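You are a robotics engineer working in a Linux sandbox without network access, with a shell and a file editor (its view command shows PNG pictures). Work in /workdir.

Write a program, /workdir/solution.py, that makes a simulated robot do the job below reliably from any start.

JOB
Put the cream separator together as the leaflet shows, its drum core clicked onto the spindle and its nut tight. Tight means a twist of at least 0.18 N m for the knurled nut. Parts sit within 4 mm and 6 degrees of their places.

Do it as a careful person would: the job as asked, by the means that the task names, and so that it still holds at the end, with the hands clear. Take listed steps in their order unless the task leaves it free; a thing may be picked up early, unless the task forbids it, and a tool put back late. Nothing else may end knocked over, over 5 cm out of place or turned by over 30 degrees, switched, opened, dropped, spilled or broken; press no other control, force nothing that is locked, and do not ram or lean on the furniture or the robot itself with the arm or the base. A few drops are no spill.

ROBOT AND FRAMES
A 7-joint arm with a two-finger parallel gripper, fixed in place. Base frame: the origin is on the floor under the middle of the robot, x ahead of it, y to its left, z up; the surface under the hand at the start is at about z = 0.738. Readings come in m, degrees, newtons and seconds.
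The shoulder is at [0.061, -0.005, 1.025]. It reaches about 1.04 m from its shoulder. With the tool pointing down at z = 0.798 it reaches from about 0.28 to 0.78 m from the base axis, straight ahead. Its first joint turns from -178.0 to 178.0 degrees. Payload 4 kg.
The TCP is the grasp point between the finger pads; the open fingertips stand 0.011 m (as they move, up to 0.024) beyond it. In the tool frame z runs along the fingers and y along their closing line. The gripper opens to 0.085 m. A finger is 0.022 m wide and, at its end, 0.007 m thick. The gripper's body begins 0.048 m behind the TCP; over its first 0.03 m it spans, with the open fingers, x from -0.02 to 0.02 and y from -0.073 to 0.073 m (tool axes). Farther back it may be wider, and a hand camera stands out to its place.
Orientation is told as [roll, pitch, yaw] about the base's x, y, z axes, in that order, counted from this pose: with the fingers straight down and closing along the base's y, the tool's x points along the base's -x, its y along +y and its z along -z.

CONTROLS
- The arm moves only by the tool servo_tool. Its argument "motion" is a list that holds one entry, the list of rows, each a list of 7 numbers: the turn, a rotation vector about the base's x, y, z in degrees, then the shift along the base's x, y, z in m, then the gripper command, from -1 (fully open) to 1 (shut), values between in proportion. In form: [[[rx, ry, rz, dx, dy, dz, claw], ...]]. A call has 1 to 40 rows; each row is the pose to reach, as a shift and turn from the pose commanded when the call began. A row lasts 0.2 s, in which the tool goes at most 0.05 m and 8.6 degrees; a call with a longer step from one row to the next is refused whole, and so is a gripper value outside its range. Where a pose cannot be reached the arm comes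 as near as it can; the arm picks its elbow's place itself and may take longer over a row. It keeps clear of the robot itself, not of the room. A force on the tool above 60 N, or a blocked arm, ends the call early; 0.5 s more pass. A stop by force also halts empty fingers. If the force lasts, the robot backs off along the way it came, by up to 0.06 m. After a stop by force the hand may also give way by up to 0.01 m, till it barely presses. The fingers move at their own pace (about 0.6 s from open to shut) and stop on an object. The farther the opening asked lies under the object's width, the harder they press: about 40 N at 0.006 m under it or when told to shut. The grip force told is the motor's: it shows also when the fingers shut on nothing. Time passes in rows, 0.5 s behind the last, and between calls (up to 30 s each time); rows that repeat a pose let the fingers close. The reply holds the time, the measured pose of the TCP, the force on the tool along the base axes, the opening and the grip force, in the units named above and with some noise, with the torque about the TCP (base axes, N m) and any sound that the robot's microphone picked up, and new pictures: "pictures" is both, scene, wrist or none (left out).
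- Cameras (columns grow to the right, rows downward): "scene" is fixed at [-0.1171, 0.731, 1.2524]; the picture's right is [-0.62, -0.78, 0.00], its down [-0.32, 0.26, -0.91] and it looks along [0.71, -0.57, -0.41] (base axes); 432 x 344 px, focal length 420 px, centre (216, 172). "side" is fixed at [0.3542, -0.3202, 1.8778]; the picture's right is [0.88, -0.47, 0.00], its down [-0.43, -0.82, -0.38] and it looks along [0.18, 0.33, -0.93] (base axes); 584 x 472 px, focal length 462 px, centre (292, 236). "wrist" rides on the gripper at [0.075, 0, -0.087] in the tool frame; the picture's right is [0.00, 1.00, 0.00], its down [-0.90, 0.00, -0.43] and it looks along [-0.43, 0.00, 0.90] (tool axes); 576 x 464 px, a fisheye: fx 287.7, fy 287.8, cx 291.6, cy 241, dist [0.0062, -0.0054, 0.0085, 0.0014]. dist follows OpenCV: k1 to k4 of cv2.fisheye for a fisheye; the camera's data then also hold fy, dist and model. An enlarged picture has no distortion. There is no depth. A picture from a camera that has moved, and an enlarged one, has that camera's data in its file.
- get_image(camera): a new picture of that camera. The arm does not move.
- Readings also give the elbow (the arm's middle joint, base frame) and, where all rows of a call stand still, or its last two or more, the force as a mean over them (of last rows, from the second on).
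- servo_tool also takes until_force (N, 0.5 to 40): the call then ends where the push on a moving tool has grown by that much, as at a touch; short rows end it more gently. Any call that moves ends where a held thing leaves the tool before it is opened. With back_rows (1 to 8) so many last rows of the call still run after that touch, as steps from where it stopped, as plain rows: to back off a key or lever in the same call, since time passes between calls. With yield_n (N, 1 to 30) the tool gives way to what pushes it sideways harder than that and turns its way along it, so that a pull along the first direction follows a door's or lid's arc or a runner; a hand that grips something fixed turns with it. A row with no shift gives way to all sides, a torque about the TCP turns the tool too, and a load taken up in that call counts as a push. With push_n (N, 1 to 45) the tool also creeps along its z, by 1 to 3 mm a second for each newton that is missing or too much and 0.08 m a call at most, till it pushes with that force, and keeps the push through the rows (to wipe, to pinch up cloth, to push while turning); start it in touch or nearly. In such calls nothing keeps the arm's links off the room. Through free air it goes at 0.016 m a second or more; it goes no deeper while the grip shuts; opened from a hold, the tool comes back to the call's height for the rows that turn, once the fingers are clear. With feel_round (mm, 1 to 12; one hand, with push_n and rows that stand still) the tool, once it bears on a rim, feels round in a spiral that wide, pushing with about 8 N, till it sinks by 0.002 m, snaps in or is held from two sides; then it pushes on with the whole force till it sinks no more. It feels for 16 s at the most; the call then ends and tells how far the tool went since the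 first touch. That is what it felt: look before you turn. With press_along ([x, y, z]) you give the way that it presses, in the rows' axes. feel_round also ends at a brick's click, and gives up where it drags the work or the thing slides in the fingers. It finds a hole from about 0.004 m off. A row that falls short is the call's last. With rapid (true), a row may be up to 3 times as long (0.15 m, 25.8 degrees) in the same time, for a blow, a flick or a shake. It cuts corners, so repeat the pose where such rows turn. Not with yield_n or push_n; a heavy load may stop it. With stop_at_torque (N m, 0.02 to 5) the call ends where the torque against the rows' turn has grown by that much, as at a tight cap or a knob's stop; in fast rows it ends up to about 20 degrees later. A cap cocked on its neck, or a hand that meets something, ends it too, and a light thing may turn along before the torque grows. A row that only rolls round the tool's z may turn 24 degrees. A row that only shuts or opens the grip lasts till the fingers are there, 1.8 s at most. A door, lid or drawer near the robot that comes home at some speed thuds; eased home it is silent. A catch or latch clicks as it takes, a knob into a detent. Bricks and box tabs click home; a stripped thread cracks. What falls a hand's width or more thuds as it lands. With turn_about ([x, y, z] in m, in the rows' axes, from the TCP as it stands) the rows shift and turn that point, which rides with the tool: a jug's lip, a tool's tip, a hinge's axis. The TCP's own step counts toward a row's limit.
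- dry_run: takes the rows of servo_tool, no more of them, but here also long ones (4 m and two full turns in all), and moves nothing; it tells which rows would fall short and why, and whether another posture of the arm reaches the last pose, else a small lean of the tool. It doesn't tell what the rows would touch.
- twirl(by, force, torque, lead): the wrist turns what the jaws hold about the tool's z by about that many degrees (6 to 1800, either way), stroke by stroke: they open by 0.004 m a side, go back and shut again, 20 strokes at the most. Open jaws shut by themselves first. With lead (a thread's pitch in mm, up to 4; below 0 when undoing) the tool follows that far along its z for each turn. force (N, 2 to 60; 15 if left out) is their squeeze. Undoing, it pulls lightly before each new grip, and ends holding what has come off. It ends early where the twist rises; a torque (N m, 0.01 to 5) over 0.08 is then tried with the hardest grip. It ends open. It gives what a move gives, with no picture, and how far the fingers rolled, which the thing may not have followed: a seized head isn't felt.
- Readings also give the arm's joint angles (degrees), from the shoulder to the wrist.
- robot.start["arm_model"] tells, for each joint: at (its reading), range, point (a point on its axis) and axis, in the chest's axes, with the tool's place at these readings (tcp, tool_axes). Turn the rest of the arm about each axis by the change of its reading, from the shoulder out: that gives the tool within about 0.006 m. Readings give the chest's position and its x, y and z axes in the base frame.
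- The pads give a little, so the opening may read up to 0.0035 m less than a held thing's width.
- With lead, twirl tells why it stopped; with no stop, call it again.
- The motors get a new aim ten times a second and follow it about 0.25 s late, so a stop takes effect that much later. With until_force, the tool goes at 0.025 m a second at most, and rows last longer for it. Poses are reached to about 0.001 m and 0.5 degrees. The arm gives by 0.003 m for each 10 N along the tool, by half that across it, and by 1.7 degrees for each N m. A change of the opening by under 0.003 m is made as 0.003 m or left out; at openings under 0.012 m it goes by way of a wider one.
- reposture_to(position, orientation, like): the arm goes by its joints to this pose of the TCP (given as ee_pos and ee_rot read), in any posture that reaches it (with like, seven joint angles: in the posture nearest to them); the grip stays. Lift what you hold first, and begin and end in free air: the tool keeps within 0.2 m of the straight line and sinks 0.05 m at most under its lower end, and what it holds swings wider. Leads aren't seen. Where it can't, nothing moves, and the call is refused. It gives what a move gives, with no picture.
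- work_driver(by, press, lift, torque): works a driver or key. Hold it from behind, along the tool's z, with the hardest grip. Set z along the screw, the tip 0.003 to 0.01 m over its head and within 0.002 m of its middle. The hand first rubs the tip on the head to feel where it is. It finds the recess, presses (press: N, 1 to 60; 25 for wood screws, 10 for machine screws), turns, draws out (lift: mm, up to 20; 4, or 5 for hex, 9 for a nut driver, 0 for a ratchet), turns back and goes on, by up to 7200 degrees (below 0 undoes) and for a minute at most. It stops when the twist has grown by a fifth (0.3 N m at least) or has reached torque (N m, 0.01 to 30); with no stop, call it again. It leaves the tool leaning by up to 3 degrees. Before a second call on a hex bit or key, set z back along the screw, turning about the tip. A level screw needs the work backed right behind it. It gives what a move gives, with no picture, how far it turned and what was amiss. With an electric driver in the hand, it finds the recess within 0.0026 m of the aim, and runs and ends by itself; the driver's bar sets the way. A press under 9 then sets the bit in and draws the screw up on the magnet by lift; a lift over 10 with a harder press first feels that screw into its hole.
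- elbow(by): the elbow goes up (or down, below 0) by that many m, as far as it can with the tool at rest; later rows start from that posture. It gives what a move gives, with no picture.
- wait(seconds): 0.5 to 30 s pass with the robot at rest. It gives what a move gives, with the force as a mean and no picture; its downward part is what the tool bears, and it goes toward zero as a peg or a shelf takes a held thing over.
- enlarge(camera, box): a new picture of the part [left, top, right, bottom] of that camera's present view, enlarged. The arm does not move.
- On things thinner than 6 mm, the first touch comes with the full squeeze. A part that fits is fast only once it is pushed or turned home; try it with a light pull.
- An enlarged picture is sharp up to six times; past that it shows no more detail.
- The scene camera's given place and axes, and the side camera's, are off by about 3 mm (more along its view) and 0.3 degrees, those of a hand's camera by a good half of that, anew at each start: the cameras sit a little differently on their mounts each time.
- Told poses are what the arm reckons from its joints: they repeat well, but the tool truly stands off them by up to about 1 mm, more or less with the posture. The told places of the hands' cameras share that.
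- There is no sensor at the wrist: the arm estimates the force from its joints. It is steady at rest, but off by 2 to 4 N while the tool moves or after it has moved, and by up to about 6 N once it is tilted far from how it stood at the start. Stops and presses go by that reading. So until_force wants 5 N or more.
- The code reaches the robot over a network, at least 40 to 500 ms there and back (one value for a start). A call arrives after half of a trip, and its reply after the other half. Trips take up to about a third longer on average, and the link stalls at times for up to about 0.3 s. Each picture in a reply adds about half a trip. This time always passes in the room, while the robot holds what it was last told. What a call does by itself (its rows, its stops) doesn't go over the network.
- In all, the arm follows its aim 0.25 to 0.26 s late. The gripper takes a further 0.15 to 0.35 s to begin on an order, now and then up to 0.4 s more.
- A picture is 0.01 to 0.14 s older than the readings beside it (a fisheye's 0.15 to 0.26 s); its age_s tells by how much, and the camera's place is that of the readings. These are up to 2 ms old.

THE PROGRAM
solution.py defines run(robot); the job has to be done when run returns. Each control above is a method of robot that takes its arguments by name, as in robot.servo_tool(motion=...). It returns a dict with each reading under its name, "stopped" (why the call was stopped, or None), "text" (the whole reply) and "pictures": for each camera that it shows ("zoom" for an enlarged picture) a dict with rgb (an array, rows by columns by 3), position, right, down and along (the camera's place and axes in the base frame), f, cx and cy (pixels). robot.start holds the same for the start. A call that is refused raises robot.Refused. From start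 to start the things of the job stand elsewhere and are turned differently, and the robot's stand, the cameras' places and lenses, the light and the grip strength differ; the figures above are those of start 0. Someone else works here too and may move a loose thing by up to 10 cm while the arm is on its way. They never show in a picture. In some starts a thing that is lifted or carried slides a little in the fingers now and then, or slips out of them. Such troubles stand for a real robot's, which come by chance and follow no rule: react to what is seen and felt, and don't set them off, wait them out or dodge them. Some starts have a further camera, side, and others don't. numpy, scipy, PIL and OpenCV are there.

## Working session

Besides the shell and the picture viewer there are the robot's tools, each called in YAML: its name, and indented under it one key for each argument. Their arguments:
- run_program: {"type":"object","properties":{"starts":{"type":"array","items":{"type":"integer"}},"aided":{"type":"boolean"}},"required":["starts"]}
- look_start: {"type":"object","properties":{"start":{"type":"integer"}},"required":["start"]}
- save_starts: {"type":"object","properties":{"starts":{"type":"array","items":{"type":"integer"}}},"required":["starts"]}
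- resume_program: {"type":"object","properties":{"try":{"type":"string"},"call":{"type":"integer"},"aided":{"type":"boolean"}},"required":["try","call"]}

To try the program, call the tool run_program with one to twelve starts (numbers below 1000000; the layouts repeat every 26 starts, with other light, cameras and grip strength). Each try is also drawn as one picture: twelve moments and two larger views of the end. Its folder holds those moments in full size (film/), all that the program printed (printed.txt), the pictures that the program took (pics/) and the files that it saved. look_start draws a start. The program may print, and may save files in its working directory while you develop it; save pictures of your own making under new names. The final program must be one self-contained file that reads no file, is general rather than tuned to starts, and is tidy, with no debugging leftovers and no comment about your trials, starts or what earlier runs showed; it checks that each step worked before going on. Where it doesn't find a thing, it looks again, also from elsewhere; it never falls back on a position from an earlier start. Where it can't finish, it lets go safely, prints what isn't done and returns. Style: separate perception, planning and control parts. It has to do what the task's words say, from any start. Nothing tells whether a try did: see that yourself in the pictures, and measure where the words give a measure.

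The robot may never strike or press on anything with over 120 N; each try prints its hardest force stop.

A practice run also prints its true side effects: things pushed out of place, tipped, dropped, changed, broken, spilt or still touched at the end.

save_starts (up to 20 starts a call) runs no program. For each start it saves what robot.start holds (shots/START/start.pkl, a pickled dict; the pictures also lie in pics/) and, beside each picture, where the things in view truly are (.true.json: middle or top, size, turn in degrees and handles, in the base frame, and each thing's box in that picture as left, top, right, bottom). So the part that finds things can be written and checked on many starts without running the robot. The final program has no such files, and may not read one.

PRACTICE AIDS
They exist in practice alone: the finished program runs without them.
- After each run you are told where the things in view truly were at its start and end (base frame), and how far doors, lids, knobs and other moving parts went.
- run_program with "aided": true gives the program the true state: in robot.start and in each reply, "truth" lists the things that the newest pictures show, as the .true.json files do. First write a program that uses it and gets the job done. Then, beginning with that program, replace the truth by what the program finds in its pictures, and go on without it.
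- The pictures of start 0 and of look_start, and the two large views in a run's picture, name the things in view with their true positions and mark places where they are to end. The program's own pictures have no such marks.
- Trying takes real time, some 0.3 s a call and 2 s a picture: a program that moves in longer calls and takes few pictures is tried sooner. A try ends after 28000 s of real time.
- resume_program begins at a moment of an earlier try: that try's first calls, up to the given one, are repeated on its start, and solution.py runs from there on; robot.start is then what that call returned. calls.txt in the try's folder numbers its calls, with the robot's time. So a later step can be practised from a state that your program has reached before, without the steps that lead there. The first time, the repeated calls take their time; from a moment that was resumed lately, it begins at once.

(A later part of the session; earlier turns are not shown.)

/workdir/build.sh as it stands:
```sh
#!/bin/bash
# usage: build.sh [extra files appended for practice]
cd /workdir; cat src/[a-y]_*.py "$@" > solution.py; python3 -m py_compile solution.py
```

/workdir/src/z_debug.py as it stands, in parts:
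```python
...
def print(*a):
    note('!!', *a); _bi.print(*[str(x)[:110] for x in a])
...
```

View /workdir/dev/nut77.png

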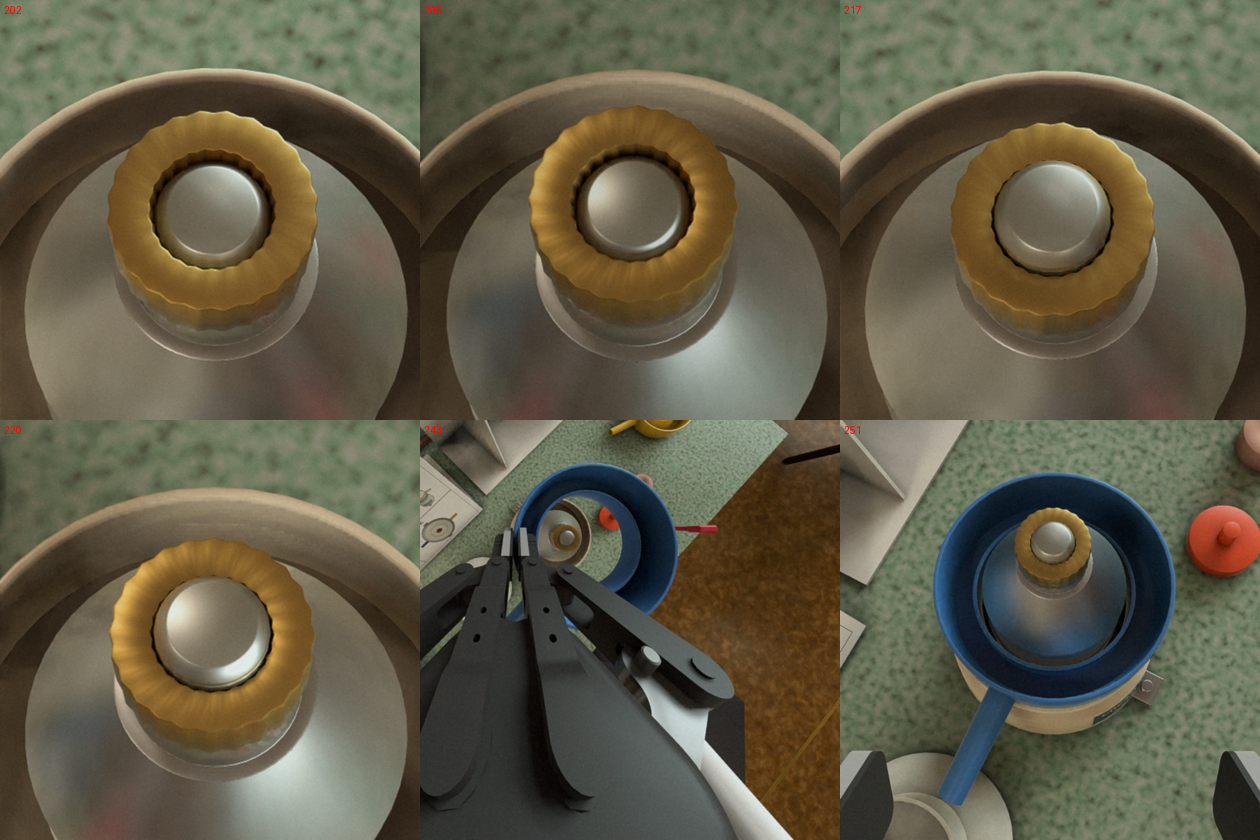

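run_program:
  starts: [83,84,85,86,87,88,89,90,91,92,93,94]

```text
start 83: the program ran to its end; ended at 881 s after 353 calls; force stops 0; side effects: none; picture: runs/052_start83/film.png
truly, at the start (base frame, m): cone disc middle [0.38, 0.197, 0.761], turned 150.0 degrees; cone disc middle [0.497, 0.168, 0.761], turned -44.0 degrees; cone disc middle [0.597, 0.04, 0.761], turned 37.0 degrees; drum hood middle [0.265, 0.271, 0.781], turned 94.0 degrees; milk spout middle [0.131, 0.414, 0.762], turned 146.0 degrees; cream spout middle [0.793, 0.136, 0.762], turned 48.0 degrees; float chamber middle [0.272, 0.546, 0.782], turned 141.0 degrees; orange float middle [0.293, 0.387, 0.759], turned -43.0 degrees; milk hopper middle [0.024, 0.66, 0.785], turned 38.0 degrees; red stopper middle [0.659, 0.236, 0.795], turned -39.0 degrees; drum core middle [0.539, 0.331, 0.793], turned -101.0 degrees; knurled nut middle [0.619, 0.168, 0.752], turned -81.0 degrees
truly, at the end (base frame, m): cone disc middle [0.408, 0.41, 0.872], turned 176.0 degrees; cone disc middle [0.407, 0.411, 0.86], turned -5.0 degrees; cone disc middle [0.408, 0.411, 0.848], turned 94.0 degrees; drum hood middle [0.407, 0.41, 0.867], turned 91.0 degrees; milk spout middle [0.382, 0.427, 0.851], turned 146.0 degrees; cream spout middle [0.434, 0.393, 0.877], turned -34.0 degrees; float chamber middle [0.408, 0.411, 0.923], turned 78.0 degrees; orange float middle [0.408, 0.411, 0.937], turned 164.0 degrees; milk hopper middle [0.408, 0.411, 0.992], turned 20.0 degrees; red stopper middle [0.408, 0.412, 1.006], turned -34.0 degrees; drum core middle [0.408, 0.411, 0.871], turned -74.0 degrees; knurled nut middle [0.408, 0.411, 0.907], turned -49.0 degrees
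The cream separator is put together.

start 84: the program ran to its end; ended at 775 s after 350 calls; force stops 0; side effects: none; picture: runs/052_start84/film.png
truly, at the start (base frame, m): cone disc middle [0.441, 0.124, 0.762], turned 57.0 degrees; cone disc middle [0.536, 0.054, 0.762], turned 174.0 degrees; cone disc middle [0.627, -0.006, 0.762], turned 42.0 degrees; drum hood middle [0.399, 0.223, 0.782], turned -41.0 degrees; milk spout middle [0.208, 0.399, 0.763], turned 140.0 degrees; cream spout middle [0.817, 0.146, 0.763], turned -46.0 degrees; float chamber middle [0.392, 0.486, 0.783], turned 153.0 degrees; orange float middle [0.327, 0.288, 0.76], turned 166.0 degrees; milk hopper middle [0.245, 0.604, 0.786], turned -41.0 degrees; red stopper middle [0.696, 0.103, 0.796], turned 69.0 degrees; drum core middle [0.676, 0.292, 0.794], turned 153.0 degrees; knurled nut middle [0.718, -0.061, 0.753], turned -168.0 degrees
truly, at the end (base frame, m): cone disc middle [0.508, 0.354, 0.849], turned 75.0 degrees; cone disc middle [0.507, 0.354, 0.873], turned -152.0 degrees; cone disc middle [0.508, 0.354, 0.861], turned 75.0 degrees; drum hood middle [0.508, 0.355, 0.868], turned -38.0 degrees; milk spout middle [0.483, 0.376, 0.852], turned 139.0 degrees; cream spout middle [0.531, 0.335, 0.878], turned -39.0 degrees; float chamber middle [0.506, 0.355, 0.924], turned 70.0 degrees; orange float middle [0.509, 0.355, 0.938], turned 153.0 degrees; milk hopper middle [0.508, 0.355, 0.993], turned -41.0 degrees; red stopper middle [0.508, 0.355, 1.007], turned 138.0 degrees; drum core middle [0.508, 0.354, 0.872], turned -144.0 degrees; knurled nut middle [0.508, 0.354, 0.908], turned -150.0 degrees
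The cream separator is put together.

start 85: the program ran to its end; ended at 1017 s after 383 calls; force stops 0; side effects: none; picture: runs/052_start85/film.png
truly, at the start (base frame, m): cone disc middle [0.531, -0.105, 0.758], turned -56.0 degrees; cone disc middle [0.589, -0.222, 0.758], turned -68.0 degrees; cone disc middle [0.741, -0.334, 0.758], turned 3.0 degrees; drum hood middle [0.439, -0.022, 0.777], turned 52.0 degrees; milk spout middle [0.359, 0.207, 0.759], turned 122.0 degrees; cream spout middle [0.836, -0.209, 0.759], turned -63.0 degrees; float chamber middle [0.538, 0.272, 0.779], turned -46.0 degrees; orange float middle [0.505, 0.093, 0.756], turned -50.0 degrees; milk hopper middle [0.371, 0.482, 0.782], turned 8.0 degrees; red stopper middle [0.63, -0.029, 0.792], turned 9.0 degrees; drum core middle [0.721, -0.006, 0.789], turned -65.0 degrees; knurled nut middle [0.697, -0.213, 0.749], turned -105.0 degrees; separator leaflet middle [0.663, 0.444, 0.876], turned -58.0 degrees
truly, at the end (base frame, m): cone disc middle [0.609, 0.092, 0.869], turned -33.0 degrees; cone disc middle [0.609, 0.091, 0.857], turned -34.0 degrees; cone disc middle [0.61, 0.091, 0.845], turned 39.0 degrees; drum hood middle [0.61, 0.091, 0.864], turned 39.0 degrees; milk spout middle [0.592, 0.118, 0.848], turned 123.0 degrees; cream spout middle [0.627, 0.065, 0.874], turned -56.0 degrees; float chamber middle [0.61, 0.091, 0.92], turned -13.0 degrees; orange float middle [0.609, 0.09, 0.934], turned 89.0 degrees; milk hopper middle [0.609, 0.091, 0.989], turned -19.0 degrees; red stopper middle [0.61, 0.091, 1.003], turned -57.0 degrees; drum core middle [0.609, 0.091, 0.868], turned -32.0 degrees; knurled nut middle [0.609, 0.091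, 0.904], turned -83.0 degrees
Setback: the drum hood isn't where it was.
The cream separator is put together.

start 86: the program ran to its end; ended at 811 s after 364 calls; force stops 0; side effects: none; picture: runs/052_start86/film.png
truly, at the start (base frame, m): cone disc middle [0.549, -0.187, 0.749], turned -171.0 degrees; cone disc middle [0.54, -0.311, 0.749], turned 91.0 degrees; cone disc middle [0.593, -0.403, 0.749], turned 7.0 degrees; drum hood middle [0.53, -0.095, 0.768], turned -81.0 degrees; milk spout middle [0.484, 0.159, 0.75], turned 103.0 degrees; cream spout middle [0.769, -0.442, 0.75], turned 11.0 degrees; float chamber middle [0.668, 0.099, 0.77], turned -94.0 degrees; orange float middle [0.495, -0.003, 0.747], turned 110.0 degrees; milk hopper middle [0.638, 0.304, 0.773], turned -81.0 degrees; red stopper middle [0.619, -0.128, 0.783], turned 100.0 degrees; drum core middle [0.759, -0.158, 0.78], turned -33.0 degrees; knurled nut middle [0.566, -0.579, 0.74], turned 57.0 degrees
truly, at the end (base frame, m): cone disc middle [0.68, -0.062, 0.86], turned -162.0 degrees; cone disc middle [0.681, -0.062, 0.836], turned 115.0 degrees; cone disc middle [0.68, -0.062, 0.848], turned 31.0 degrees; drum hood middle [0.68, -0.062, 0.854], turned -72.0 degrees; milk spout middle [0.675, -0.031, 0.839], turned 99.0 degrees; cream spout middle [0.685, -0.093, 0.865], turned -81.0 degrees; float chamber middle [0.68, -0.062, 0.911], turned -175.0 degrees; orange float middle [0.681, -0.062, 0.925], turned 104.0 degrees; milk hopper middle [0.681, -0.061, 0.98], turned -86.0 degrees; red stopper middle [0.681, -0.061, 0.994], turned 98.0 degrees; drum core middle [0.68, -0.062, 0.858], turned 7.0 degrees; knurled nut middle [0.68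, -0.062, 0.895], turned 87.0 degrees
truly, parts that move: cherry stoner lever turns from 0 (shut) to 74 (open) degrees: -0 at the start, -0 to -0 on the way, -0 at the end
The cream separator is put together.

start 87: the program ran to its end; ended at 831 s after 380 calls; force stops 0; side effects: none; picture: runs/052_start87/film.png
truly, at the start (base frame, m): cone disc middle [0.567, 0.389, 0.749], turned -110.0 degrees; cone disc middle [0.482, 0.292, 0.749], turned 172.0 degrees; cone disc middle [0.7, 0.291, 0.749], turned 32.0 degrees; drum hood middle [0.367, 0.292, 0.768], turned -19.0 degrees; milk spout middle [0.162, 0.342, 0.75], turned 177.0 degrees; cream spout middle [0.786, 0.476, 0.75], turned 10.0 degrees; float chamber middle [0.228, 0.541, 0.77], turned -11.0 degrees; orange float middle [0.313, 0.395, 0.747], turned -3.0 degrees; milk hopper middle [0.03, 0.547, 0.773], turned -5.0 degrees; red stopper middle [0.483, 0.413, 0.783], turned -92.0 degrees; drum core middle [0.594, 0.545, 0.78], turned -154.0 degrees; knurled nut middle [0.83, 0.292, 0.74], turned 32.0 degrees; cherry stoner lever middle [-0.374, 0.199, 1.013], turned to -0.0 degrees (shut 0.0, open 74.0)
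truly, at the end (base frame, m): cone disc middle [0.424, 0.488, 0.836], turned -100.0 degrees; cone disc middle [0.425, 0.488, 0.848], turned -162.0 degrees; cone disc middle [0.425, 0.488, 0.86], turned 57.0 degrees; drum hood middle [0.424, 0.488, 0.854], turned -10.0 degrees; milk spout middle [0.393, 0.491, 0.839], turned 175.0 degrees; cream spout middle [0.456, 0.485, 0.865], turned -5.0 degrees; float chamber middle [0.425, 0.488, 0.911], turned -106.0 degrees; orange float middle [0.425, 0.489, 0.925], turned 67.0 degrees; milk hopper middle [0.424, 0.488, 0.98], turned -23.0 degrees; red stopper middle [0.424, 0.489, 0.994], turned -5.0 degrees; drum core middle [0.424, 0.488, 0.858], turned -129.0 degrees; knurled nut middle [0.424, 0.488, 0.895], turned 63.0 degrees
truly, parts that move: cherry stoner lever turns from 0 (shut) to 74 (open) degrees: -0 at the start, -0 to -0 on the way, -0 at the end
Setback: the arm fell short.
Setback: the arm fell short.
The cream separator is put together.

start 88: the program ran to its end; ended at 975 s after 394 calls; force stops 0; side effects: none; picture: runs/052_start88/film.png
truly, at the start (base frame, m): cone disc middle [0.477, 0.114, 0.758], turned -89.0 degrees; cone disc middle [0.575, 0.011, 0.758], turned 62.0 degrees; cone disc middle [0.736, -0.13, 0.758], turned 119.0 degrees; drum hood middle [0.399, 0.198, 0.778], turned 65.0 degrees; milk spout middle [0.123, 0.429, 0.759], turned 165.0 degrees; cream spout middle [0.77, 0.115, 0.759], turned -35.0 degrees; float chamber middle [0.402, 0.469, 0.779], turned -49.0 degrees; orange float middle [0.326, 0.329, 0.756], turned -27.0 degrees; milk hopper middle [0.255, 0.596, 0.782], turned -43.0 degrees; red stopper middle [0.655, 0.307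, 0.792], turned 99.0 degrees; drum core middle [0.587, 0.225, 0.79], turned -109.0 degrees; knurled nut middle [0.685, -0.008, 0.749], turned -84.0 degrees
truly, at the end (base frame, m): cone disc middle [0.495, 0.331, 0.869], turned -77.0 degrees; cone disc middle [0.495, 0.33, 0.857], turned 96.0 degrees; cone disc middle [0.495, 0.33, 0.845], turned 120.0 degrees; drum hood middle [0.495, 0.331, 0.864], turned 66.0 degrees; milk spout middle [0.472, 0.353, 0.848], turned 136.0 degrees; cream spout middle [0.518, 0.309, 0.874], turned -44.0 degrees; float chamber middle [0.495, 0.331, 0.92], turned -137.0 degrees; orange float middle [0.495, 0.33, 0.934], turned -71.0 degrees; milk hopper middle [0.494, 0.331, 0.989], turned -60.0 degrees; red stopper middle [0.495, 0.331, 1.003], turned -44.0 degrees; drum core middle [0.495, 0.331, 0.868], turned -74.0 degrees; knurled nut middle [0.495, 0.331, 0.904], turned -62.0 degrees
Setback: stopped in row 7: the held thing left the tool; the commanded pose is now the measured one.
The cream separator is put together.

start 89: the program ran to its end; ended at 807 s after 350 calls; force stops 0; side effects: none; picture: runs/052_start89/film.png
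truly, at the start (base frame, m): cone disc middle [0.718, 0.158, 0.758], turned -46.0 degrees; cone disc middle [0.514, 0.064, 0.758], turned 2.0 degrees; cone disc middle [0.559, -0.044, 0.758], turned 174.0 degrees; drum hood middle [0.358, 0.324, 0.778], turned 66.0 degrees; milk spout middle [0.261, 0.513, 0.759], turned 123.0 degrees; cream spout middle [0.8, -0.006, 0.759], turned -55.0 degrees; float chamber middle [0.499, 0.503, 0.779], turned -59.0 degrees; orange float middle [0.562, 0.194, 0.756], turned -25.0 degrees; milk hopper middle [0.371, 0.699, 0.782], turned -56.0 degrees; red stopper middle [0.718, -0.11, 0.792], turned 61.0 degrees; drum core middle [0.64, 0.267, 0.79], turned -64.0 degrees; knurled nut middle [0.598, -0.119, 0.749], turned 10.0 degrees
truly, at the end (base frame, m): cone disc middle [0.538, 0.36, 0.869], turned 29.0 degrees; cone disc middle [0.538, 0.36, 0.857], turned 17.0 degrees; cone disc middle [0.538, 0.36, 0.845], turned -155.0 degrees; drum hood middle [0.538, 0.36, 0.864], turned 51.0 degrees; milk spout middle [0.522, 0.389, 0.848], turned 120.0 degrees; cream spout middle [0.553, 0.334, 0.874], turned -60.0 degrees; float chamber middle [0.538, 0.361, 0.92], turned -119.0 degrees; orange float middle [0.539, 0.361, 0.934], turned 5.0 degrees; milk hopper middle [0.537, 0.36, 0.989], turned -44.0 degrees; red stopper middle [0.538, 0.36, 1.003], turned 120.0 degrees; drum core middle [0.537, 0.36, 0.868], turned -18.0 degrees; knurled nut middle [0.537, 0.36, 0.904], turned 54.0 degrees
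The cream separator is put together.

start 90: the program ran to its end; ended at 856 s after 350 calls; force stops 0; side effects: none; picture: runs/052_start90/film.png
truly, at the start (base frame, m): cone disc middle [0.454, 0.318, 0.761], turned -53.0 degrees; cone disc middle [0.52, 0.405, 0.761], turned -26.0 degrees; cone disc middle [0.611, 0.22, 0.761], turned 2.0 degrees; drum hood middle [0.27, 0.394, 0.78], turned -21.0 degrees; milk spout middle [0.089, 0.478, 0.762], turned 159.0 degrees; cream spout middle [0.742, 0.408, 0.762], turned -23.0 degrees; float chamber middle [0.249, 0.65, 0.782], turned -34.0 degrees; orange float middle [0.311, 0.5, 0.759], turned -40.0 degrees; milk hopper middle [0.087, 0.737, 0.785], turned -30.0 degrees; red stopper middle [0.551, 0.275, 0.795], turned 77.0 degrees; drum core middle [0.572, 0.489, 0.792], turned -28.0 degrees; knurled nut middle [0.795, 0.22, 0.752], turned -97.0 degrees
truly, at the end (base frame, m): cone disc middle [0.417, 0.531, 0.86], turned -38.0 degrees; cone disc middle [0.417, 0.531, 0.872], turned -11.0 degrees; cone disc middle [0.417, 0.531, 0.848], turned 62.0 degrees; drum hood middle [0.417, 0.531, 0.867], turned -21.0 degrees; milk spout middle [0.39, 0.547, 0.851], turned 150.0 degrees; cream spout middle [0.444, 0.515, 0.877], turned -30.0 degrees; float chamber middle [0.417, 0.531, 0.923], turned -4.0 degrees; orange float middle [0.416, 0.531, 0.937], turned -9.0 degrees; milk hopper middle [0.417, 0.531, 0.992], turned -12.0 degrees; red stopper middle [0.417, 0.531, 1.006], turned 150.0 degrees; drum core middle [0.416, 0.531, 0.871], turned -13.0 degrees; knurled nut middle [0.416, 0.531, 0.907], turned -65.0 degrees
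The cream separator is put together.

start 91: the program ran to its end; ended at 890 s after 354 calls; force stops 0; side effects: none; picture: runs/052_start91/film.png
truly, at the start (base frame, m): cone disc middle [0.626, 0.129, 0.762], turned -69.0 degrees; cone disc middle [0.608, -0.037, 0.762], turned -59.0 degrees; cone disc middle [0.659, -0.158, 0.762], turned 38.0 degrees; drum hood middle [0.469, 0.122, 0.782], turned 164.0 degrees; milk spout middle [0.396, 0.379, 0.763], turned 122.0 degrees; cream spout middle [0.848, -0.074, 0.763], turned 60.0 degrees; float chamber middle [0.535, 0.463, 0.783], turned -145.0 degrees; orange float middle [0.54, 0.268, 0.76], turned -53.0 degrees; milk hopper middle [0.391, 0.649, 0.786], turned 14.0 degrees; red stopper middle [0.74, -0.202, 0.796], turned -71.0 degrees; drum core middle [0.769, 0.171, 0.794], turned -158.0 degrees; knurled nut middle [0.567, 0.053, 0.753], turned 161.0 degrees
truly, at the end (base frame, m): cone disc middle [0.646, 0.263, 0.873], turned -96.0 degrees; cone disc middle [0.646, 0.263, 0.861], turned -41.0 degrees; cone disc middle [0.646, 0.263, 0.849], turned 70.0 degrees; drum hood middle [0.646, 0.262, 0.868], turned 167.0 degrees; milk spout middle [0.628, 0.29, 0.852], turned 123.0 degrees; cream spout middle [0.663, 0.238, 0.878], turned -56.0 degrees; float chamber middle [0.645, 0.264, 0.924], turned -21.0 degrees; orange float middle [0.646, 0.263, 0.938], turned -33.0 degrees; milk hopper middle [0.645, 0.263, 0.993], turned 1.0 degrees; red stopper middle [0.646, 0.263, 1.007], turned -57.0 degrees; drum core middle [0.646, 0.263, 0.872], turned -125.0 degrees; knurled nut middle [0.646, 0.263, 0.908], turned 162.0 degrees
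The cream separator is put together.

start 92: the program ran to its end; ended at 951 s after 409 calls; force stops 1, the hardest at 60 N; side effects: none; picture: runs/052_start92/film.png
truly, at the start (base frame, m): cone disc middle [0.533, 0.17, 0.761], turned -39.0 degrees; cone disc middle [0.645, 0.119, 0.761], turned 143.0 degrees; cone disc middle [0.751, 0.038, 0.761], turned -121.0 degrees; drum hood middle [0.434, 0.235, 0.781], turned 111.0 degrees; milk spout middle [0.258, 0.384, 0.762], turned 147.0 degrees; cream spout middle [0.824, 0.247, 0.762], turned 121.0 degrees; float chamber middle [0.378, 0.54, 0.782], turned -55.0 degrees; orange float middle [0.445, 0.367, 0.759], turned -29.0 degrees; milk hopper middle [0.149, 0.6, 0.785], turned 61.0 degrees; red stopper middle [0.66, 0.378, 0.795], turned -93.0 degrees; drum core middle [0.605, 0.273, 0.793], turned -125.0 degrees; knurled nut middle [0.88, 0.02, 0.752], turned -120.0 degrees
truly, at the end (base frame, m): cone disc middle [0.547, 0.394, 0.861], turned -13.0 degrees; cone disc middle [0.546, 0.395, 0.849], turned 169.0 degrees; cone disc middle [0.546, 0.394, 0.873], turned -80.0 degrees; drum hood middle [0.546, 0.394, 0.867], turned 122.0 degrees; milk spout middle [0.52, 0.412, 0.851], turned 146.0 degrees; cream spout middle [0.572, 0.376, 0.877], turned -34.0 degrees; float chamber middle [0.546, 0.394, 0.923], turned -134.0 degrees; orange float middle [0.547, 0.394, 0.938], turned -18.0 degrees; milk hopper middle [0.546, 0.394, 0.992], turned 38.0 degrees; red stopper middle [0.546, 0.394, 1.007], turned -34.0 degrees; drum core middle [0.546, 0.394, 0.871], turned -114.0 degrees; knurled nut middle [0.546, 0.394, 0.908], turned -78.0 degrees
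Setback: stopped in row 4: the held thing left the tool; the commanded pose is now the measured one.
The cream separator is put together.

start 93: the program ran to its end; ended at 1822 s after 725 calls; force stops 0; side effects: none; picture: runs/052_start93/film.png
truly, at the start (base frame, m): cone disc middle [0.36, 0.4, 0.751], turned -126.0 degrees; cone disc middle [0.517, 0.24, 0.751], turned -36.0 degrees; cone disc middle [0.717, 0.16, 0.751], turned 126.0 degrees; drum hood middle [0.429, 0.305, 0.77], turned -137.0 degrees; milk spout middle [0.187, 0.477, 0.752], turned -36.0 degrees; cream spout middle [0.806, 0.294, 0.752], turned -35.0 degrees; float chamber middle [0.365, 0.561, 0.772], turned -24.0 degrees; orange float middle [0.579, 0.315, 0.749], turned 113.0 degrees; milk hopper middle [0.228, 0.695, 0.775], turned -37.0 degrees; red stopper middle [0.775, 0.039, 0.785], turned -10.0 degrees; drum core middle [0.643, 0.422, 0.782], turned -28.0 degrees; knurled nut middle [0.609, 0.12, 0.742], turned -11.0 degrees
truly, at the end (base frame, m): cone disc middle [0.505, 0.475, 0.838], turned -132.0 degrees; cone disc middle [0.505, 0.475, 0.85], turned 4.0 degrees; cone disc middle [0.505, 0.474, 0.862], turned -136.0 degrees; drum hood middle [0.505, 0.475, 0.856], turned -128.0 degrees; milk spout middle [0.479, 0.492, 0.841], turned 143.0 degrees; cream spout middle [0.529, 0.453, 0.867], turned -38.0 degrees; float chamber middle [0.505, 0.474, 0.913], turned -106.0 degrees; orange float middle [0.505, 0.475, 0.927], turned 137.0 degrees; milk hopper middle [0.505, 0.475, 0.982], turned -44.0 degrees; red stopper middle [0.505, 0.475, 0.996], turned -36.0 degrees; drum core middle [0.505, 0.474, 0.86], turned -4.0 degrees;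 knurled nut middle [0.505, 0.474, 0.897], turned 33.0 degrees
Setback: the cone disc isn't where it was.
Setback: stopped in row 10: the held thing left the tool; the commanded pose is now the measured one.
Setback: the cone disc isn't where it was.
Setback: the cone disc isn't where it was.
Setback: stopped in row 6: the held thing left the tool; the commanded pose is now the measured one.
The cream separator is put together.

start 94: the program ran to its end; ended at 814 s after 351 calls; force stops 0; side effects: none; picture: runs/052_start94/film.png
truly, at the start (base frame, m): cone disc middle [0.504, 0.133, 0.762], turned -36.0 degrees; cone disc middle [0.582, 0.072, 0.762], turned -54.0 degrees; cone disc middle [0.746, 0.055, 0.762], turned 143.0 degrees; drum hood middle [0.407, 0.219, 0.782], turned -35.0 degrees; milk spout middle [0.269, 0.372, 0.763], turned 138.0 degrees; cream spout middle [0.837, 0.174, 0.763], turned -37.0 degrees; float chamber middle [0.43, 0.495, 0.783], turned -39.0 degrees; orange float middle [0.446, 0.31, 0.76], turned -27.0 degrees; milk hopper middle [0.277, 0.598, 0.786], turned -34.0 degrees; red stopper middle [0.671, 0.024, 0.796], turned -58.0 degrees; drum core middle [0.675, 0.27, 0.794], turned 112.0 degrees; knurled nut middle [0.934, 0.001, 0.753], turned 136.0 degrees
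truly, at the end (base frame, m): cone disc middle [0.551, 0.354, 0.861], turned -12.0 degrees; cone disc middle [0.551, 0.353, 0.849], turned -34.0 degrees; cone disc middle [0.55, 0.354, 0.873], turned -179.0 degrees; drum hood middle [0.55, 0.353, 0.868], turned -28.0 degrees; milk spout middle [0.526, 0.372, 0.852], turned 143.0 degrees; cream spout middle [0.576, 0.334, 0.878], turned -37.0 degrees; float chamber middle [0.55, 0.353, 0.924], turned -121.0 degrees; orange float middle [0.551, 0.354, 0.938], turned -4.0 degrees; milk hopper middle [0.55, 0.354, 0.993], turned -37.0 degrees; red stopper middle [0.551, 0.354, 1.007], turned -37.0 degrees; drum core middle [0.55, 0.353, 0.872], turned 119.0 degrees; knurled nut middle [0.55, 0.353, 0.908], turned 150.0 degrees
The cream separator is put together.
```

run_program:
  starts: [95,200]

```text
start 95: the program ran to its end; ended at 774 s after 350 calls; force stops 0; side effects: none; picture: runs/053_start95/film.png
truly, at the start (base frame, m): cone disc middle [0.591, -0.012, 0.76], turned -61.0 degrees; cone disc middle [0.612, -0.152, 0.76], turned 101.0 degrees; cone disc middle [0.744, -0.127, 0.76], turned 53.0 degrees; drum hood middle [0.643, 0.08, 0.78], turned 43.0 degrees; milk spout middle [0.285, 0.307, 0.761], turned 162.0 degrees; cream spout middle [0.882, -0.069, 0.761], turned -63.0 degrees; float chamber middle [0.556, 0.325, 0.781], turned -45.0 degrees; orange float middle [0.464, 0.114, 0.758], turned -118.0 degrees; milk hopper middle [0.427, 0.5, 0.784], turned -53.0 degrees; red stopper middle [0.816, -0.203, 0.794], turned -44.0 degrees; drum core middle [0.794, 0.117, 0.792], turned 160.0 degrees; knurled nut middle [0.708, 0.025, 0.751], turned 7.0 degrees
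truly, at the end (base frame, m): cone disc middle [0.634, 0.202, 0.847], turned -38.0 degrees; cone disc middle [0.634, 0.202, 0.859], turned 138.0 degrees; cone disc middle [0.634, 0.202, 0.871], turned 91.0 degrees; drum hood middle [0.634, 0.202, 0.866], turned 21.0 degrees; milk spout middle [0.615, 0.227, 0.85], turned 128.0 degrees; cream spout middle [0.653, 0.177, 0.876], turned -54.0 degrees; float chamber middle [0.634, 0.203, 0.922], turned -159.0 degrees; orange float middle [0.635, 0.203, 0.936], turned -111.0 degrees; milk hopper middle [0.634, 0.203, 0.991], turned -60.0 degrees; red stopper middle [0.635, 0.203, 1.005], turned -52.0 degrees; drum core middle [0.634, 0.202, 0.87], turned -147.0 degrees; knurled nut middle [0.634, 0.202, 0.906], turned 75.0 degrees
The cream separator is put together.

start 200: the program ran to its end; ended at 1247 s after 496 calls; force stops 0; side effects: none; picture: runs/053_start200/film.png
truly, at the start (base frame, m): cone disc middle [0.757, 0.208, 0.754], turned -68.0 degrees; cone disc middle [0.53, 0.16, 0.754], turned -162.0 degrees; cone disc middle [0.451, 0.093, 0.754], turned -134.0 degrees; drum hood middle [0.373, 0.17, 0.774], turned 148.0 degrees; milk spout middle [0.131, 0.34, 0.755], turned -67.0 degrees; cream spout middle [0.732, -0.093, 0.755], turned -47.0 degrees; float chamber middle [0.397, 0.467, 0.775], turned -36.0 degrees; orange float middle [0.334, 0.271, 0.752], turned -37.0 degrees; milk hopper middle [0.22, 0.573, 0.778], turned -45.0 degrees; red stopper middle [0.6, 0.43, 0.751], turned -39.0 degrees; drum core middle [0.615, 0.26, 0.786], turned 32.0 degrees; knurled nut middle [0.728, 0.076, 0.745], turned 75.0 degrees; wiring chart middle [0.76, 0.408, 0.861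], turned 139.0 degrees
truly, at the end (base frame, m): cone disc middle [0.482, 0.33, 0.866], turned 71.0 degrees; cone disc middle [0.481, 0.33, 0.842], turned -144.0 degrees; cone disc middle [0.481, 0.33, 0.854], turned -112.0 degrees; drum hood middle [0.481, 0.329, 0.86], turned 152.0 degrees; milk spout middle [0.459, 0.351, 0.844], turned 138.0 degrees; cream spout middle [0.507, 0.309, 0.87], turned -40.0 degrees; float chamber middle [0.484, 0.328, 0.916], turned -120.0 degrees; orange float middle [0.482, 0.327, 0.931], turned -74.0 degrees; milk hopper middle [0.483, 0.327, 0.985], turned -55.0 degrees; red stopper middle [0.484, 0.328, 1.0], turned -41.0 degrees; drum core middle [0.481, 0.329, 0.864], turned 51.0 degrees; knurled nut middle [0.481, 0.329, 0.901], turned 95.0 degrees
Setback: the cream spout isn't where it was.
Setback: the red stopper doesn't sit as it should.
The cream separator is put together.
```

```bash
cd /workdir && cmp solution.py dev/final_candidate_1.py && cat n.sh r.sh; ./build.sh src/z_debug.py
```

```text
#!/bin/bash
# usage: n.sh 025 8  -> notes without elbow noise
grep -v 'can: row 1$\|^chest\|^joints allow\|t elbow' /workdir/runs/$1_start$2/notes.txt
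#!/bin/bash
# usage: r.sh 044 [before] [after] -> context of each trouble
for d in /workdir/runs/$1_start*; do s=${d##*start}; echo "== $s $(grep '^housing' $d/notes.txt | cut -d']' -f2)"; /workdir/n.sh $1 $s | grep -v '^    t\|put together\|^stock\|^end' | sed 's/ cpu .*//; s/ aside \[0.0 0.0 0.0\]//; s/; the commanded.*//' | grep -B${2:-3} -A${3:-0} '^!!' | cut -c1-140; done
```

resume_program:
  try: "052_start92"
  call: 0

```text
refused: call: 1 to 409 in that try
```

resume_program:
  try: "052_start92"
  call: 1

```text
start 92: the program crashed; ended at 9 s after 0 calls; force stops 0; side effects: none; picture: runs/054_start92/film.png
truly, at the start (base frame, m): cone disc middle [0.533, 0.17, 0.761], turned -39.0 degrees; cone disc middle [0.645, 0.119, 0.761], turned 143.0 degrees; cone disc middle [0.751, 0.038, 0.761], turned -121.0 degrees; drum hood middle [0.434, 0.235, 0.781], turned 111.0 degrees; milk spout middle [0.258, 0.384, 0.762], turned 147.0 degrees; cream spout middle [0.824, 0.247, 0.762], turned 121.0 degrees; float chamber middle [0.378, 0.54, 0.782], turned -55.0 degrees; orange float middle [0.445, 0.367, 0.759], turned -29.0 degrees; milk hopper middle [0.149, 0.6, 0.785], turned 61.0 degrees; red stopper middle [0.66, 0.378, 0.795], turned -93.0 degrees; drum core middle [0.605, 0.273, 0.793], turned -125.0 degrees; knurled nut middle [0.88, 0.02, 0.752], turned -120.0 degrees
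truly, at the end (base frame, m): cone disc middle [0.533, 0.17, 0.761], turned -39.0 degrees; cone disc middle [0.645, 0.119, 0.761], turned 143.0 degrees; cone disc middle [0.751, 0.038, 0.761], turned -121.0 degrees; drum hood middle [0.434, 0.235, 0.781], turned 111.0 degrees; milk spout middle [0.258, 0.384, 0.762], turned 147.0 degrees; cream spout middle [0.824, 0.247, 0.762], turned 121.0 degrees; float chamber middle [0.378, 0.54, 0.782], turned -55.0 degrees; orange float middle [0.445, 0.367, 0.759], turned -29.0 degrees; milk hopper middle [0.149, 0.6, 0.785], turned 61.0 degrees; red stopper middle [0.66, 0.378, 0.795], turned -93.0 degrees; drum core middle [0.605, 0.273, 0.793], turned -125.0 degrees; knurled nut middle [0.88, 0.02, 0.752], turned -120.0 degrees
Traceback (most recent call last):
  File "solution.py", line 2260, in run
    try: _run(robot)
         ~~~~^^^^^^^
  File "solution.py", line 2202, in run
    undone = [seat.shape for seat in Job(robot).build()]
                                     ~~~^^^^^^^
  File "solution.py", line 2105, in __init__
    eye = Eye(arm)
  File "solution.py", line 1745, in __init__
    self.lens = Lens(arm.robot.start["pictures"]["wrist"])
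                     ~~~~~~~~~~~~~~~~~~~~~~~~~~~^^^^^^^^^
KeyError: 'wrist'
```

```bash
cd /workdir && sed -n 52,82p runs/052_start92/calls.txt | tr '\n' ';'; echo; echo; sed -n 372,409p runs/052_start92/calls.txt | tr '\n' ';'; echo; cat > solution.py <<'EOF'
def run(robot):
    s = robot.start
    print(s["t"], s["ee_pos"], s["contact_force"], s["gripper_width"], s["stopped"], s.get("heard"))
EOF
```

```text
52 113.7 s servo_tool;53 116.8 s servo_tool;54 117.7 s servo_tool;55 119.0 s servo_tool;56 121.3 s servo_tool;57 122.3 s elbow;58 125.9 s servo_tool;59 126.0 s enlarge;60 127.1 s elbow;61 131.7 s servo_tool;62 131.9 s enlarge;63 135.6 s servo_tool;64 137.2 s servo_tool;65 138.3 s servo_tool;66 139.5 s servo_tool;67 140.6 s servo_tool;68 141.6 s servo_tool;69 142.7 s servo_tool;70 144.2 s servo_tool;71 145.9 s servo_tool;72 146.9 s elbow;73 150.3 s servo_tool;74 150.5 s enlarge;75 152.1 s elbow;76 156.7 s servo_tool;77 156.9 s enlarge;78 161.7 s servo_tool;79 161.8 s enlarge;80 162.9 s servo_tool;81 165.5 s servo_tool;82 167.3 s servo_tool;

372 887.1 s servo_tool;373 888.3 s servo_tool;374 890.6 s servo_tool;375 891.6 s elbow;376 895.2 s servo_tool;377 895.4 s enlarge;378 896.9 s elbow;379 901.4 s servo_tool;380 901.6 s enlarge;381 905.5 s servo_tool;382 907.1 s servo_tool;383 908.2 s servo_tool;384 909.4 s servo_tool;385 910.5 s servo_tool;386 911.5 s servo_tool;387 912.6 s servo_tool;388 913.6 s servo_tool;389 914.7 s servo_tool;390 917.0 s servo_tool;391 918.0 s elbow;392 921.1 s servo_tool;393 921.3 s enlarge;394 922.7 s elbow;395 927.3 s servo_tool;396 927.5 s enlarge;397 929.2 s elbow;398 933.0 s servo_tool;399 933.2 s enlarge;400 933.5 s enlarge;401 934.7 s elbow;402 938.2 s servo_tool;403 938.4 s enlarge;404 939.5 s elbow;405 944.0 s servo_tool;406 944.2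 s enlarge;407 947.0 s servo_tool;408 948.0 s elbow;409 951.2 s servo_tool;
```

resume_program:
  try: "052_start92"
  call: 70

```text
start 92: the program ran to its end; ended at 144 s after 0 calls; force stops 1, the hardest at 60 N; side effects: sep drum is still touched; picture: runs/055_start92/film.png
truly, at the start (base frame, m): cone disc middle [0.533, 0.17, 0.761], turned -39.0 degrees; cone disc middle [0.645, 0.119, 0.761], turned 143.0 degrees; cone disc middle [0.751, 0.038, 0.761], turned -121.0 degrees; drum hood middle [0.434, 0.235, 0.781], turned 111.0 degrees; milk spout middle [0.258, 0.384, 0.762], turned 147.0 degrees; cream spout middle [0.824, 0.247, 0.762], turned 121.0 degrees; float chamber middle [0.378, 0.54, 0.782], turned -55.0 degrees; orange float middle [0.445, 0.367, 0.759], turned -29.0 degrees; milk hopper middle [0.149, 0.6, 0.785], turned 61.0 degrees; red stopper middle [0.66, 0.378, 0.795], turned -93.0 degrees; drum core middle [0.605, 0.273, 0.793], turned -125.0 degrees; knurled nut middle [0.88, 0.02, 0.752], turned -120.0 degrees
truly, at the end (base frame, m): cone disc middle [0.533, 0.17, 0.761], turned -39.0 degrees; cone disc middle [0.645, 0.119, 0.761], turned 143.0 degrees; cone disc middle [0.751, 0.038, 0.761], turned -121.0 degrees; drum hood middle [0.434, 0.235, 0.781], turned 111.0 degrees; milk spout middle [0.258, 0.384, 0.762], turned 147.0 degrees; cream spout middle [0.824, 0.247, 0.762], turned 121.0 degrees; float chamber middle [0.378, 0.54, 0.782], turned -55.0 degrees; orange float middle [0.445, 0.367, 0.759], turned -29.0 degrees; milk hopper middle [0.149, 0.6, 0.785], turned 61.0 degrees; red stopper middle [0.66, 0.378, 0.795], turned -93.0 degrees; drum core middle [0.546, 0.394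, 0.871], turned -114.0 degrees; knurled nut middle [0.88, 0.02, 0.752], turned -120.0 degrees; wiring chart middle [0.815, 0.502, 0.868], turned 145.0 degrees; separator leaflet middle [0.456, 0.74, 0.879], turned -35.0 degrees
144.2 [0.5476, 0.3951, 0.9415] [0.9, -1.5, -0.4] 0.0 stopped in row 2: the force on the tool passed its limit at 60 N (the readings are from after the stop); the commanded pose is now the measured one snap
```

```bash
cd /workdir && sed -n 380,496p runs/053_start200/calls.txt | sed 's/ s servo_tool//; s/ s / /' | tr '\n' ';'
```

```text
380 1009.1;381 1015.2;382 1015.6 enlarge;383 1018.0;384 1020.8;385 1021.9;386 1023.3;387 1025.8;388 1027.7 elbow;389 1031.5;390 1031.8 enlarge;391 1033.2 elbow;392 1038.0;393 1038.3 enlarge;394 1039.8 elbow;395 1043.4;396 1043.8 enlarge;397 1044.4 enlarge;398 1045.8 elbow;399 1049.4;400 1049.8 enlarge;401 1052.2 elbow;402 1055.8;403 1056.1 enlarge;404 1057.4 elbow;405 1062.3;406 1062.6 enlarge;407 1066.6;408 1067.0 enlarge;409 1068.5;410 1072.1;411 1074.1;412 1076.1;413 1081.8;414 1082.2 enlarge;415 1084.7;416 1090.3;417 1091.3;418 1092.8;419 1095.3;420 1096.5 elbow;421 1100.3;422 1100.6 enlarge;423 1102.0 elbow;424 1106.8;425 1107.1 enlarge;426 1111.5;427 1113.3;428 1114.7;429 1115.9;430 1117.2;431 1118.5;432 1119.7;433 1121.0;434 1122.3;435 1124.7;436 1125.9 elbow;437 1129.5;438 1129.9 enlarge;439 1132.4 elbow;440 1137.2;441 1137.7 enlarge;442 1140.7;443 1141.9 elbow;444 1146.7;445 1147.1 enlarge;446 1148.5 elbow;447 1153.3;448 1153.7 enlarge;449 1155.7 elbow;450 1158.8;451 1160.7 reposture_to;452 1161.9;453 1162.4 get_image;454 1165.1;455 1165.5 get_image;456 1168.3;457 1168.7 get_image;458 1172.1;459 1172.5 get_image;460 1175.7;461 1176.1 get_image;462 1179.3;463 1179.7 get_image;464 1182.9;465 1183.2 get_image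;466 1186.8;467 1187.2 get_image;468 1192.0;469 1192.3 enlarge;470 1194.0;471 1197.6;472 1199.6;473 1200.0 enlarge;474 1202.1;475 1203.2;476 1204.7;477 1207.2;478 1208.4 elbow;479 1212.1;480 1212.6 enlarge;481 1214.0 elbow;482 1218.8;483 1219.1 enlarge;484 1221.1 elbow;485 1225.0;486 1225.4 enlarge;487 1226.0 enlarge;488 1227.5 elbow;489 1231.6;490 1232.0 enlarge;491 1233.5 elbow;492 1238.3;493 1238.6 enlarge;494 1241.2;495 1243.1 elbow;496 1246.5;
```

View /workdir/runs/053_start200/film.png

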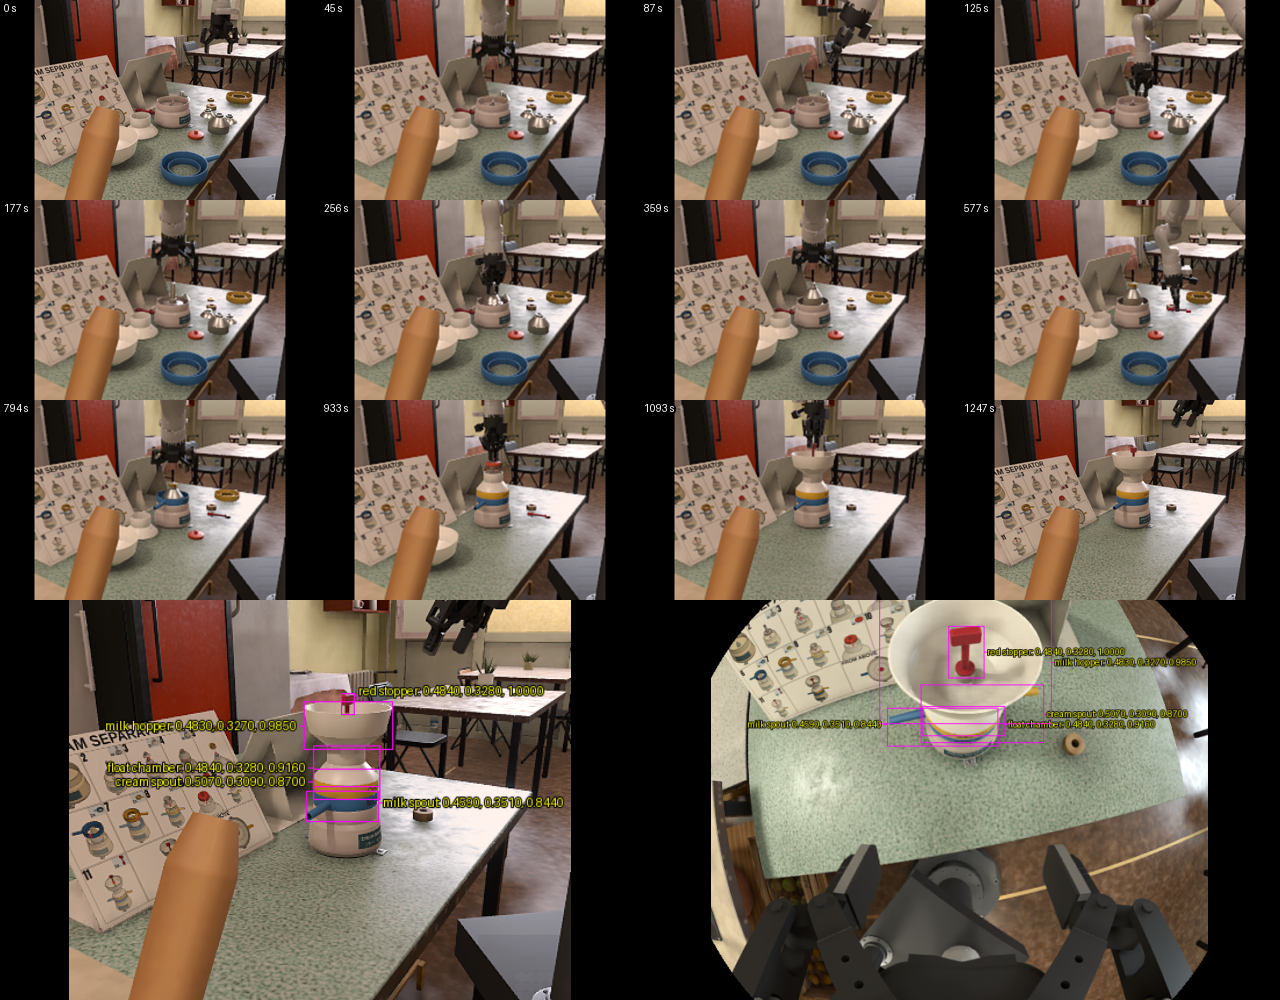

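resume_program:
  try: "053_start200"
  call: 406

```text
start 200: the program ran to its end; ended at 1063 s after 0 calls; force stops 0; side effects: none; picture: runs/056_start200/film.png
truly, at the start (base frame, m): cone disc middle [0.757, 0.208, 0.754], turned -68.0 degrees; cone disc middle [0.53, 0.16, 0.754], turned -162.0 degrees; cone disc middle [0.451, 0.093, 0.754], turned -134.0 degrees; drum hood middle [0.373, 0.17, 0.774], turned 148.0 degrees; milk spout middle [0.131, 0.34, 0.755], turned -67.0 degrees; cream spout middle [0.732, -0.093, 0.755], turned -47.0 degrees; float chamber middle [0.397, 0.467, 0.775], turned -36.0 degrees; orange float middle [0.334, 0.271, 0.752], turned -37.0 degrees; milk hopper middle [0.22, 0.573, 0.778], turned -45.0 degrees; red stopper middle [0.6, 0.43, 0.751], turned -39.0 degrees; drum core middle [0.615, 0.26, 0.786], turned 32.0 degrees; knurled nut middle [0.728, 0.076, 0.745], turned 75.0 degrees; wiring chart middle [0.76, 0.408, 0.861], turned 139.0 degrees
truly, at the end (base frame, m): cone disc middle [0.482, 0.33, 0.866], turned 71.0 degrees; cone disc middle [0.481, 0.33, 0.842], turned -144.0 degrees; cone disc middle [0.481, 0.33, 0.854], turned -112.0 degrees; drum hood middle [0.481, 0.329, 0.86], turned 152.0 degrees; milk spout middle [0.457, 0.351, 0.844], turned 140.0 degrees; cream spout middle [0.506, 0.312, 0.87], turned -37.0 degrees; float chamber middle [0.481, 0.331, 0.916], turned -117.0 degrees; orange float middle [0.481, 0.328, 0.931], turned -72.0 degrees; milk hopper middle [0.481, 0.33, 0.985], turned -55.0 degrees; red stopper middle [0.514, 0.07, 0.789], turned -22.0 degrees; drum core middle [0.481, 0.329, 0.864], turned 51.0 degrees; knurled nut middle [0.481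, 0.329, 0.901], turned 95.0 degrees
1062.6 [0.4784, 0.2299, 1.1315] [0.2, -0.2, -0.6] 0.0851 None None
```

resume_program:
  try: "053_start200"
  call: 425

```text
start 200: the program ran to its end; ended at 1107 s after 0 calls; force stops 0; side effects: none; picture: runs/057_start200/film.png
truly, at the start (base frame, m): cone disc middle [0.757, 0.208, 0.754], turned -68.0 degrees; cone disc middle [0.53, 0.16, 0.754], turned -162.0 degrees; cone disc middle [0.451, 0.093, 0.754], turned -134.0 degrees; drum hood middle [0.373, 0.17, 0.774], turned 148.0 degrees; milk spout middle [0.131, 0.34, 0.755], turned -67.0 degrees; cream spout middle [0.732, -0.093, 0.755], turned -47.0 degrees; float chamber middle [0.397, 0.467, 0.775], turned -36.0 degrees; orange float middle [0.334, 0.271, 0.752], turned -37.0 degrees; milk hopper middle [0.22, 0.573, 0.778], turned -45.0 degrees; red stopper middle [0.6, 0.43, 0.751], turned -39.0 degrees; drum core middle [0.615, 0.26, 0.786], turned 32.0 degrees; knurled nut middle [0.728, 0.076, 0.745], turned 75.0 degrees; wiring chart middle [0.76, 0.408, 0.861], turned 139.0 degrees
truly, at the end (base frame, m): milk spout middle [0.457, 0.351, 0.844], turned 140.0 degrees; cream spout middle [0.506, 0.312, 0.87], turned -37.0 degrees; float chamber middle [0.481, 0.331, 0.916], turned -117.0 degrees; orange float middle [0.481, 0.328, 0.931], turned -72.0 degrees; milk hopper middle [0.481, 0.33, 0.985], turned -55.0 degrees; red stopper middle [0.481, 0.33, 1.014], turned -41.0 degrees
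1107.1 [0.4773, 0.2382, 1.143] [1.1, -0.4, -0.4] 0.0851 None None
```

resume_program:
  try: "053_start200"
  call: 442

```text
start 200: the program ran to its end; ended at 1141 s after 0 calls; force stops 0; side effects: none; picture: runs/058_start200/film.png
truly, at the start (base frame, m): cone disc middle [0.757, 0.208, 0.754], turned -68.0 degrees; cone disc middle [0.53, 0.16, 0.754], turned -162.0 degrees; cone disc middle [0.451, 0.093, 0.754], turned -134.0 degrees; drum hood middle [0.373, 0.17, 0.774], turned 148.0 degrees; milk spout middle [0.131, 0.34, 0.755], turned -67.0 degrees; cream spout middle [0.732, -0.093, 0.755], turned -47.0 degrees; float chamber middle [0.397, 0.467, 0.775], turned -36.0 degrees; orange float middle [0.334, 0.271, 0.752], turned -37.0 degrees; milk hopper middle [0.22, 0.573, 0.778], turned -45.0 degrees; red stopper middle [0.6, 0.43, 0.751], turned -39.0 degrees; drum core middle [0.615, 0.26, 0.786], turned 32.0 degrees; knurled nut middle [0.728, 0.076, 0.745], turned 75.0 degrees; wiring chart middle [0.76, 0.408, 0.861], turned 139.0 degrees
truly, at the end (base frame, m): milk spout middle [0.459, 0.351, 0.844], turned 138.0 degrees; cream spout middle [0.507, 0.309, 0.87], turned -40.0 degrees; float chamber middle [0.484, 0.329, 0.916], turned -120.0 degrees; milk hopper middle [0.484, 0.328, 0.985], turned -59.0 degrees; red stopper middle [0.484, 0.328, 1.0], turned -45.0 degrees
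1140.7 [0.4784, 0.2369, 1.1732] [-1.3, 0.9, 0.1] 0.0848 None None
```

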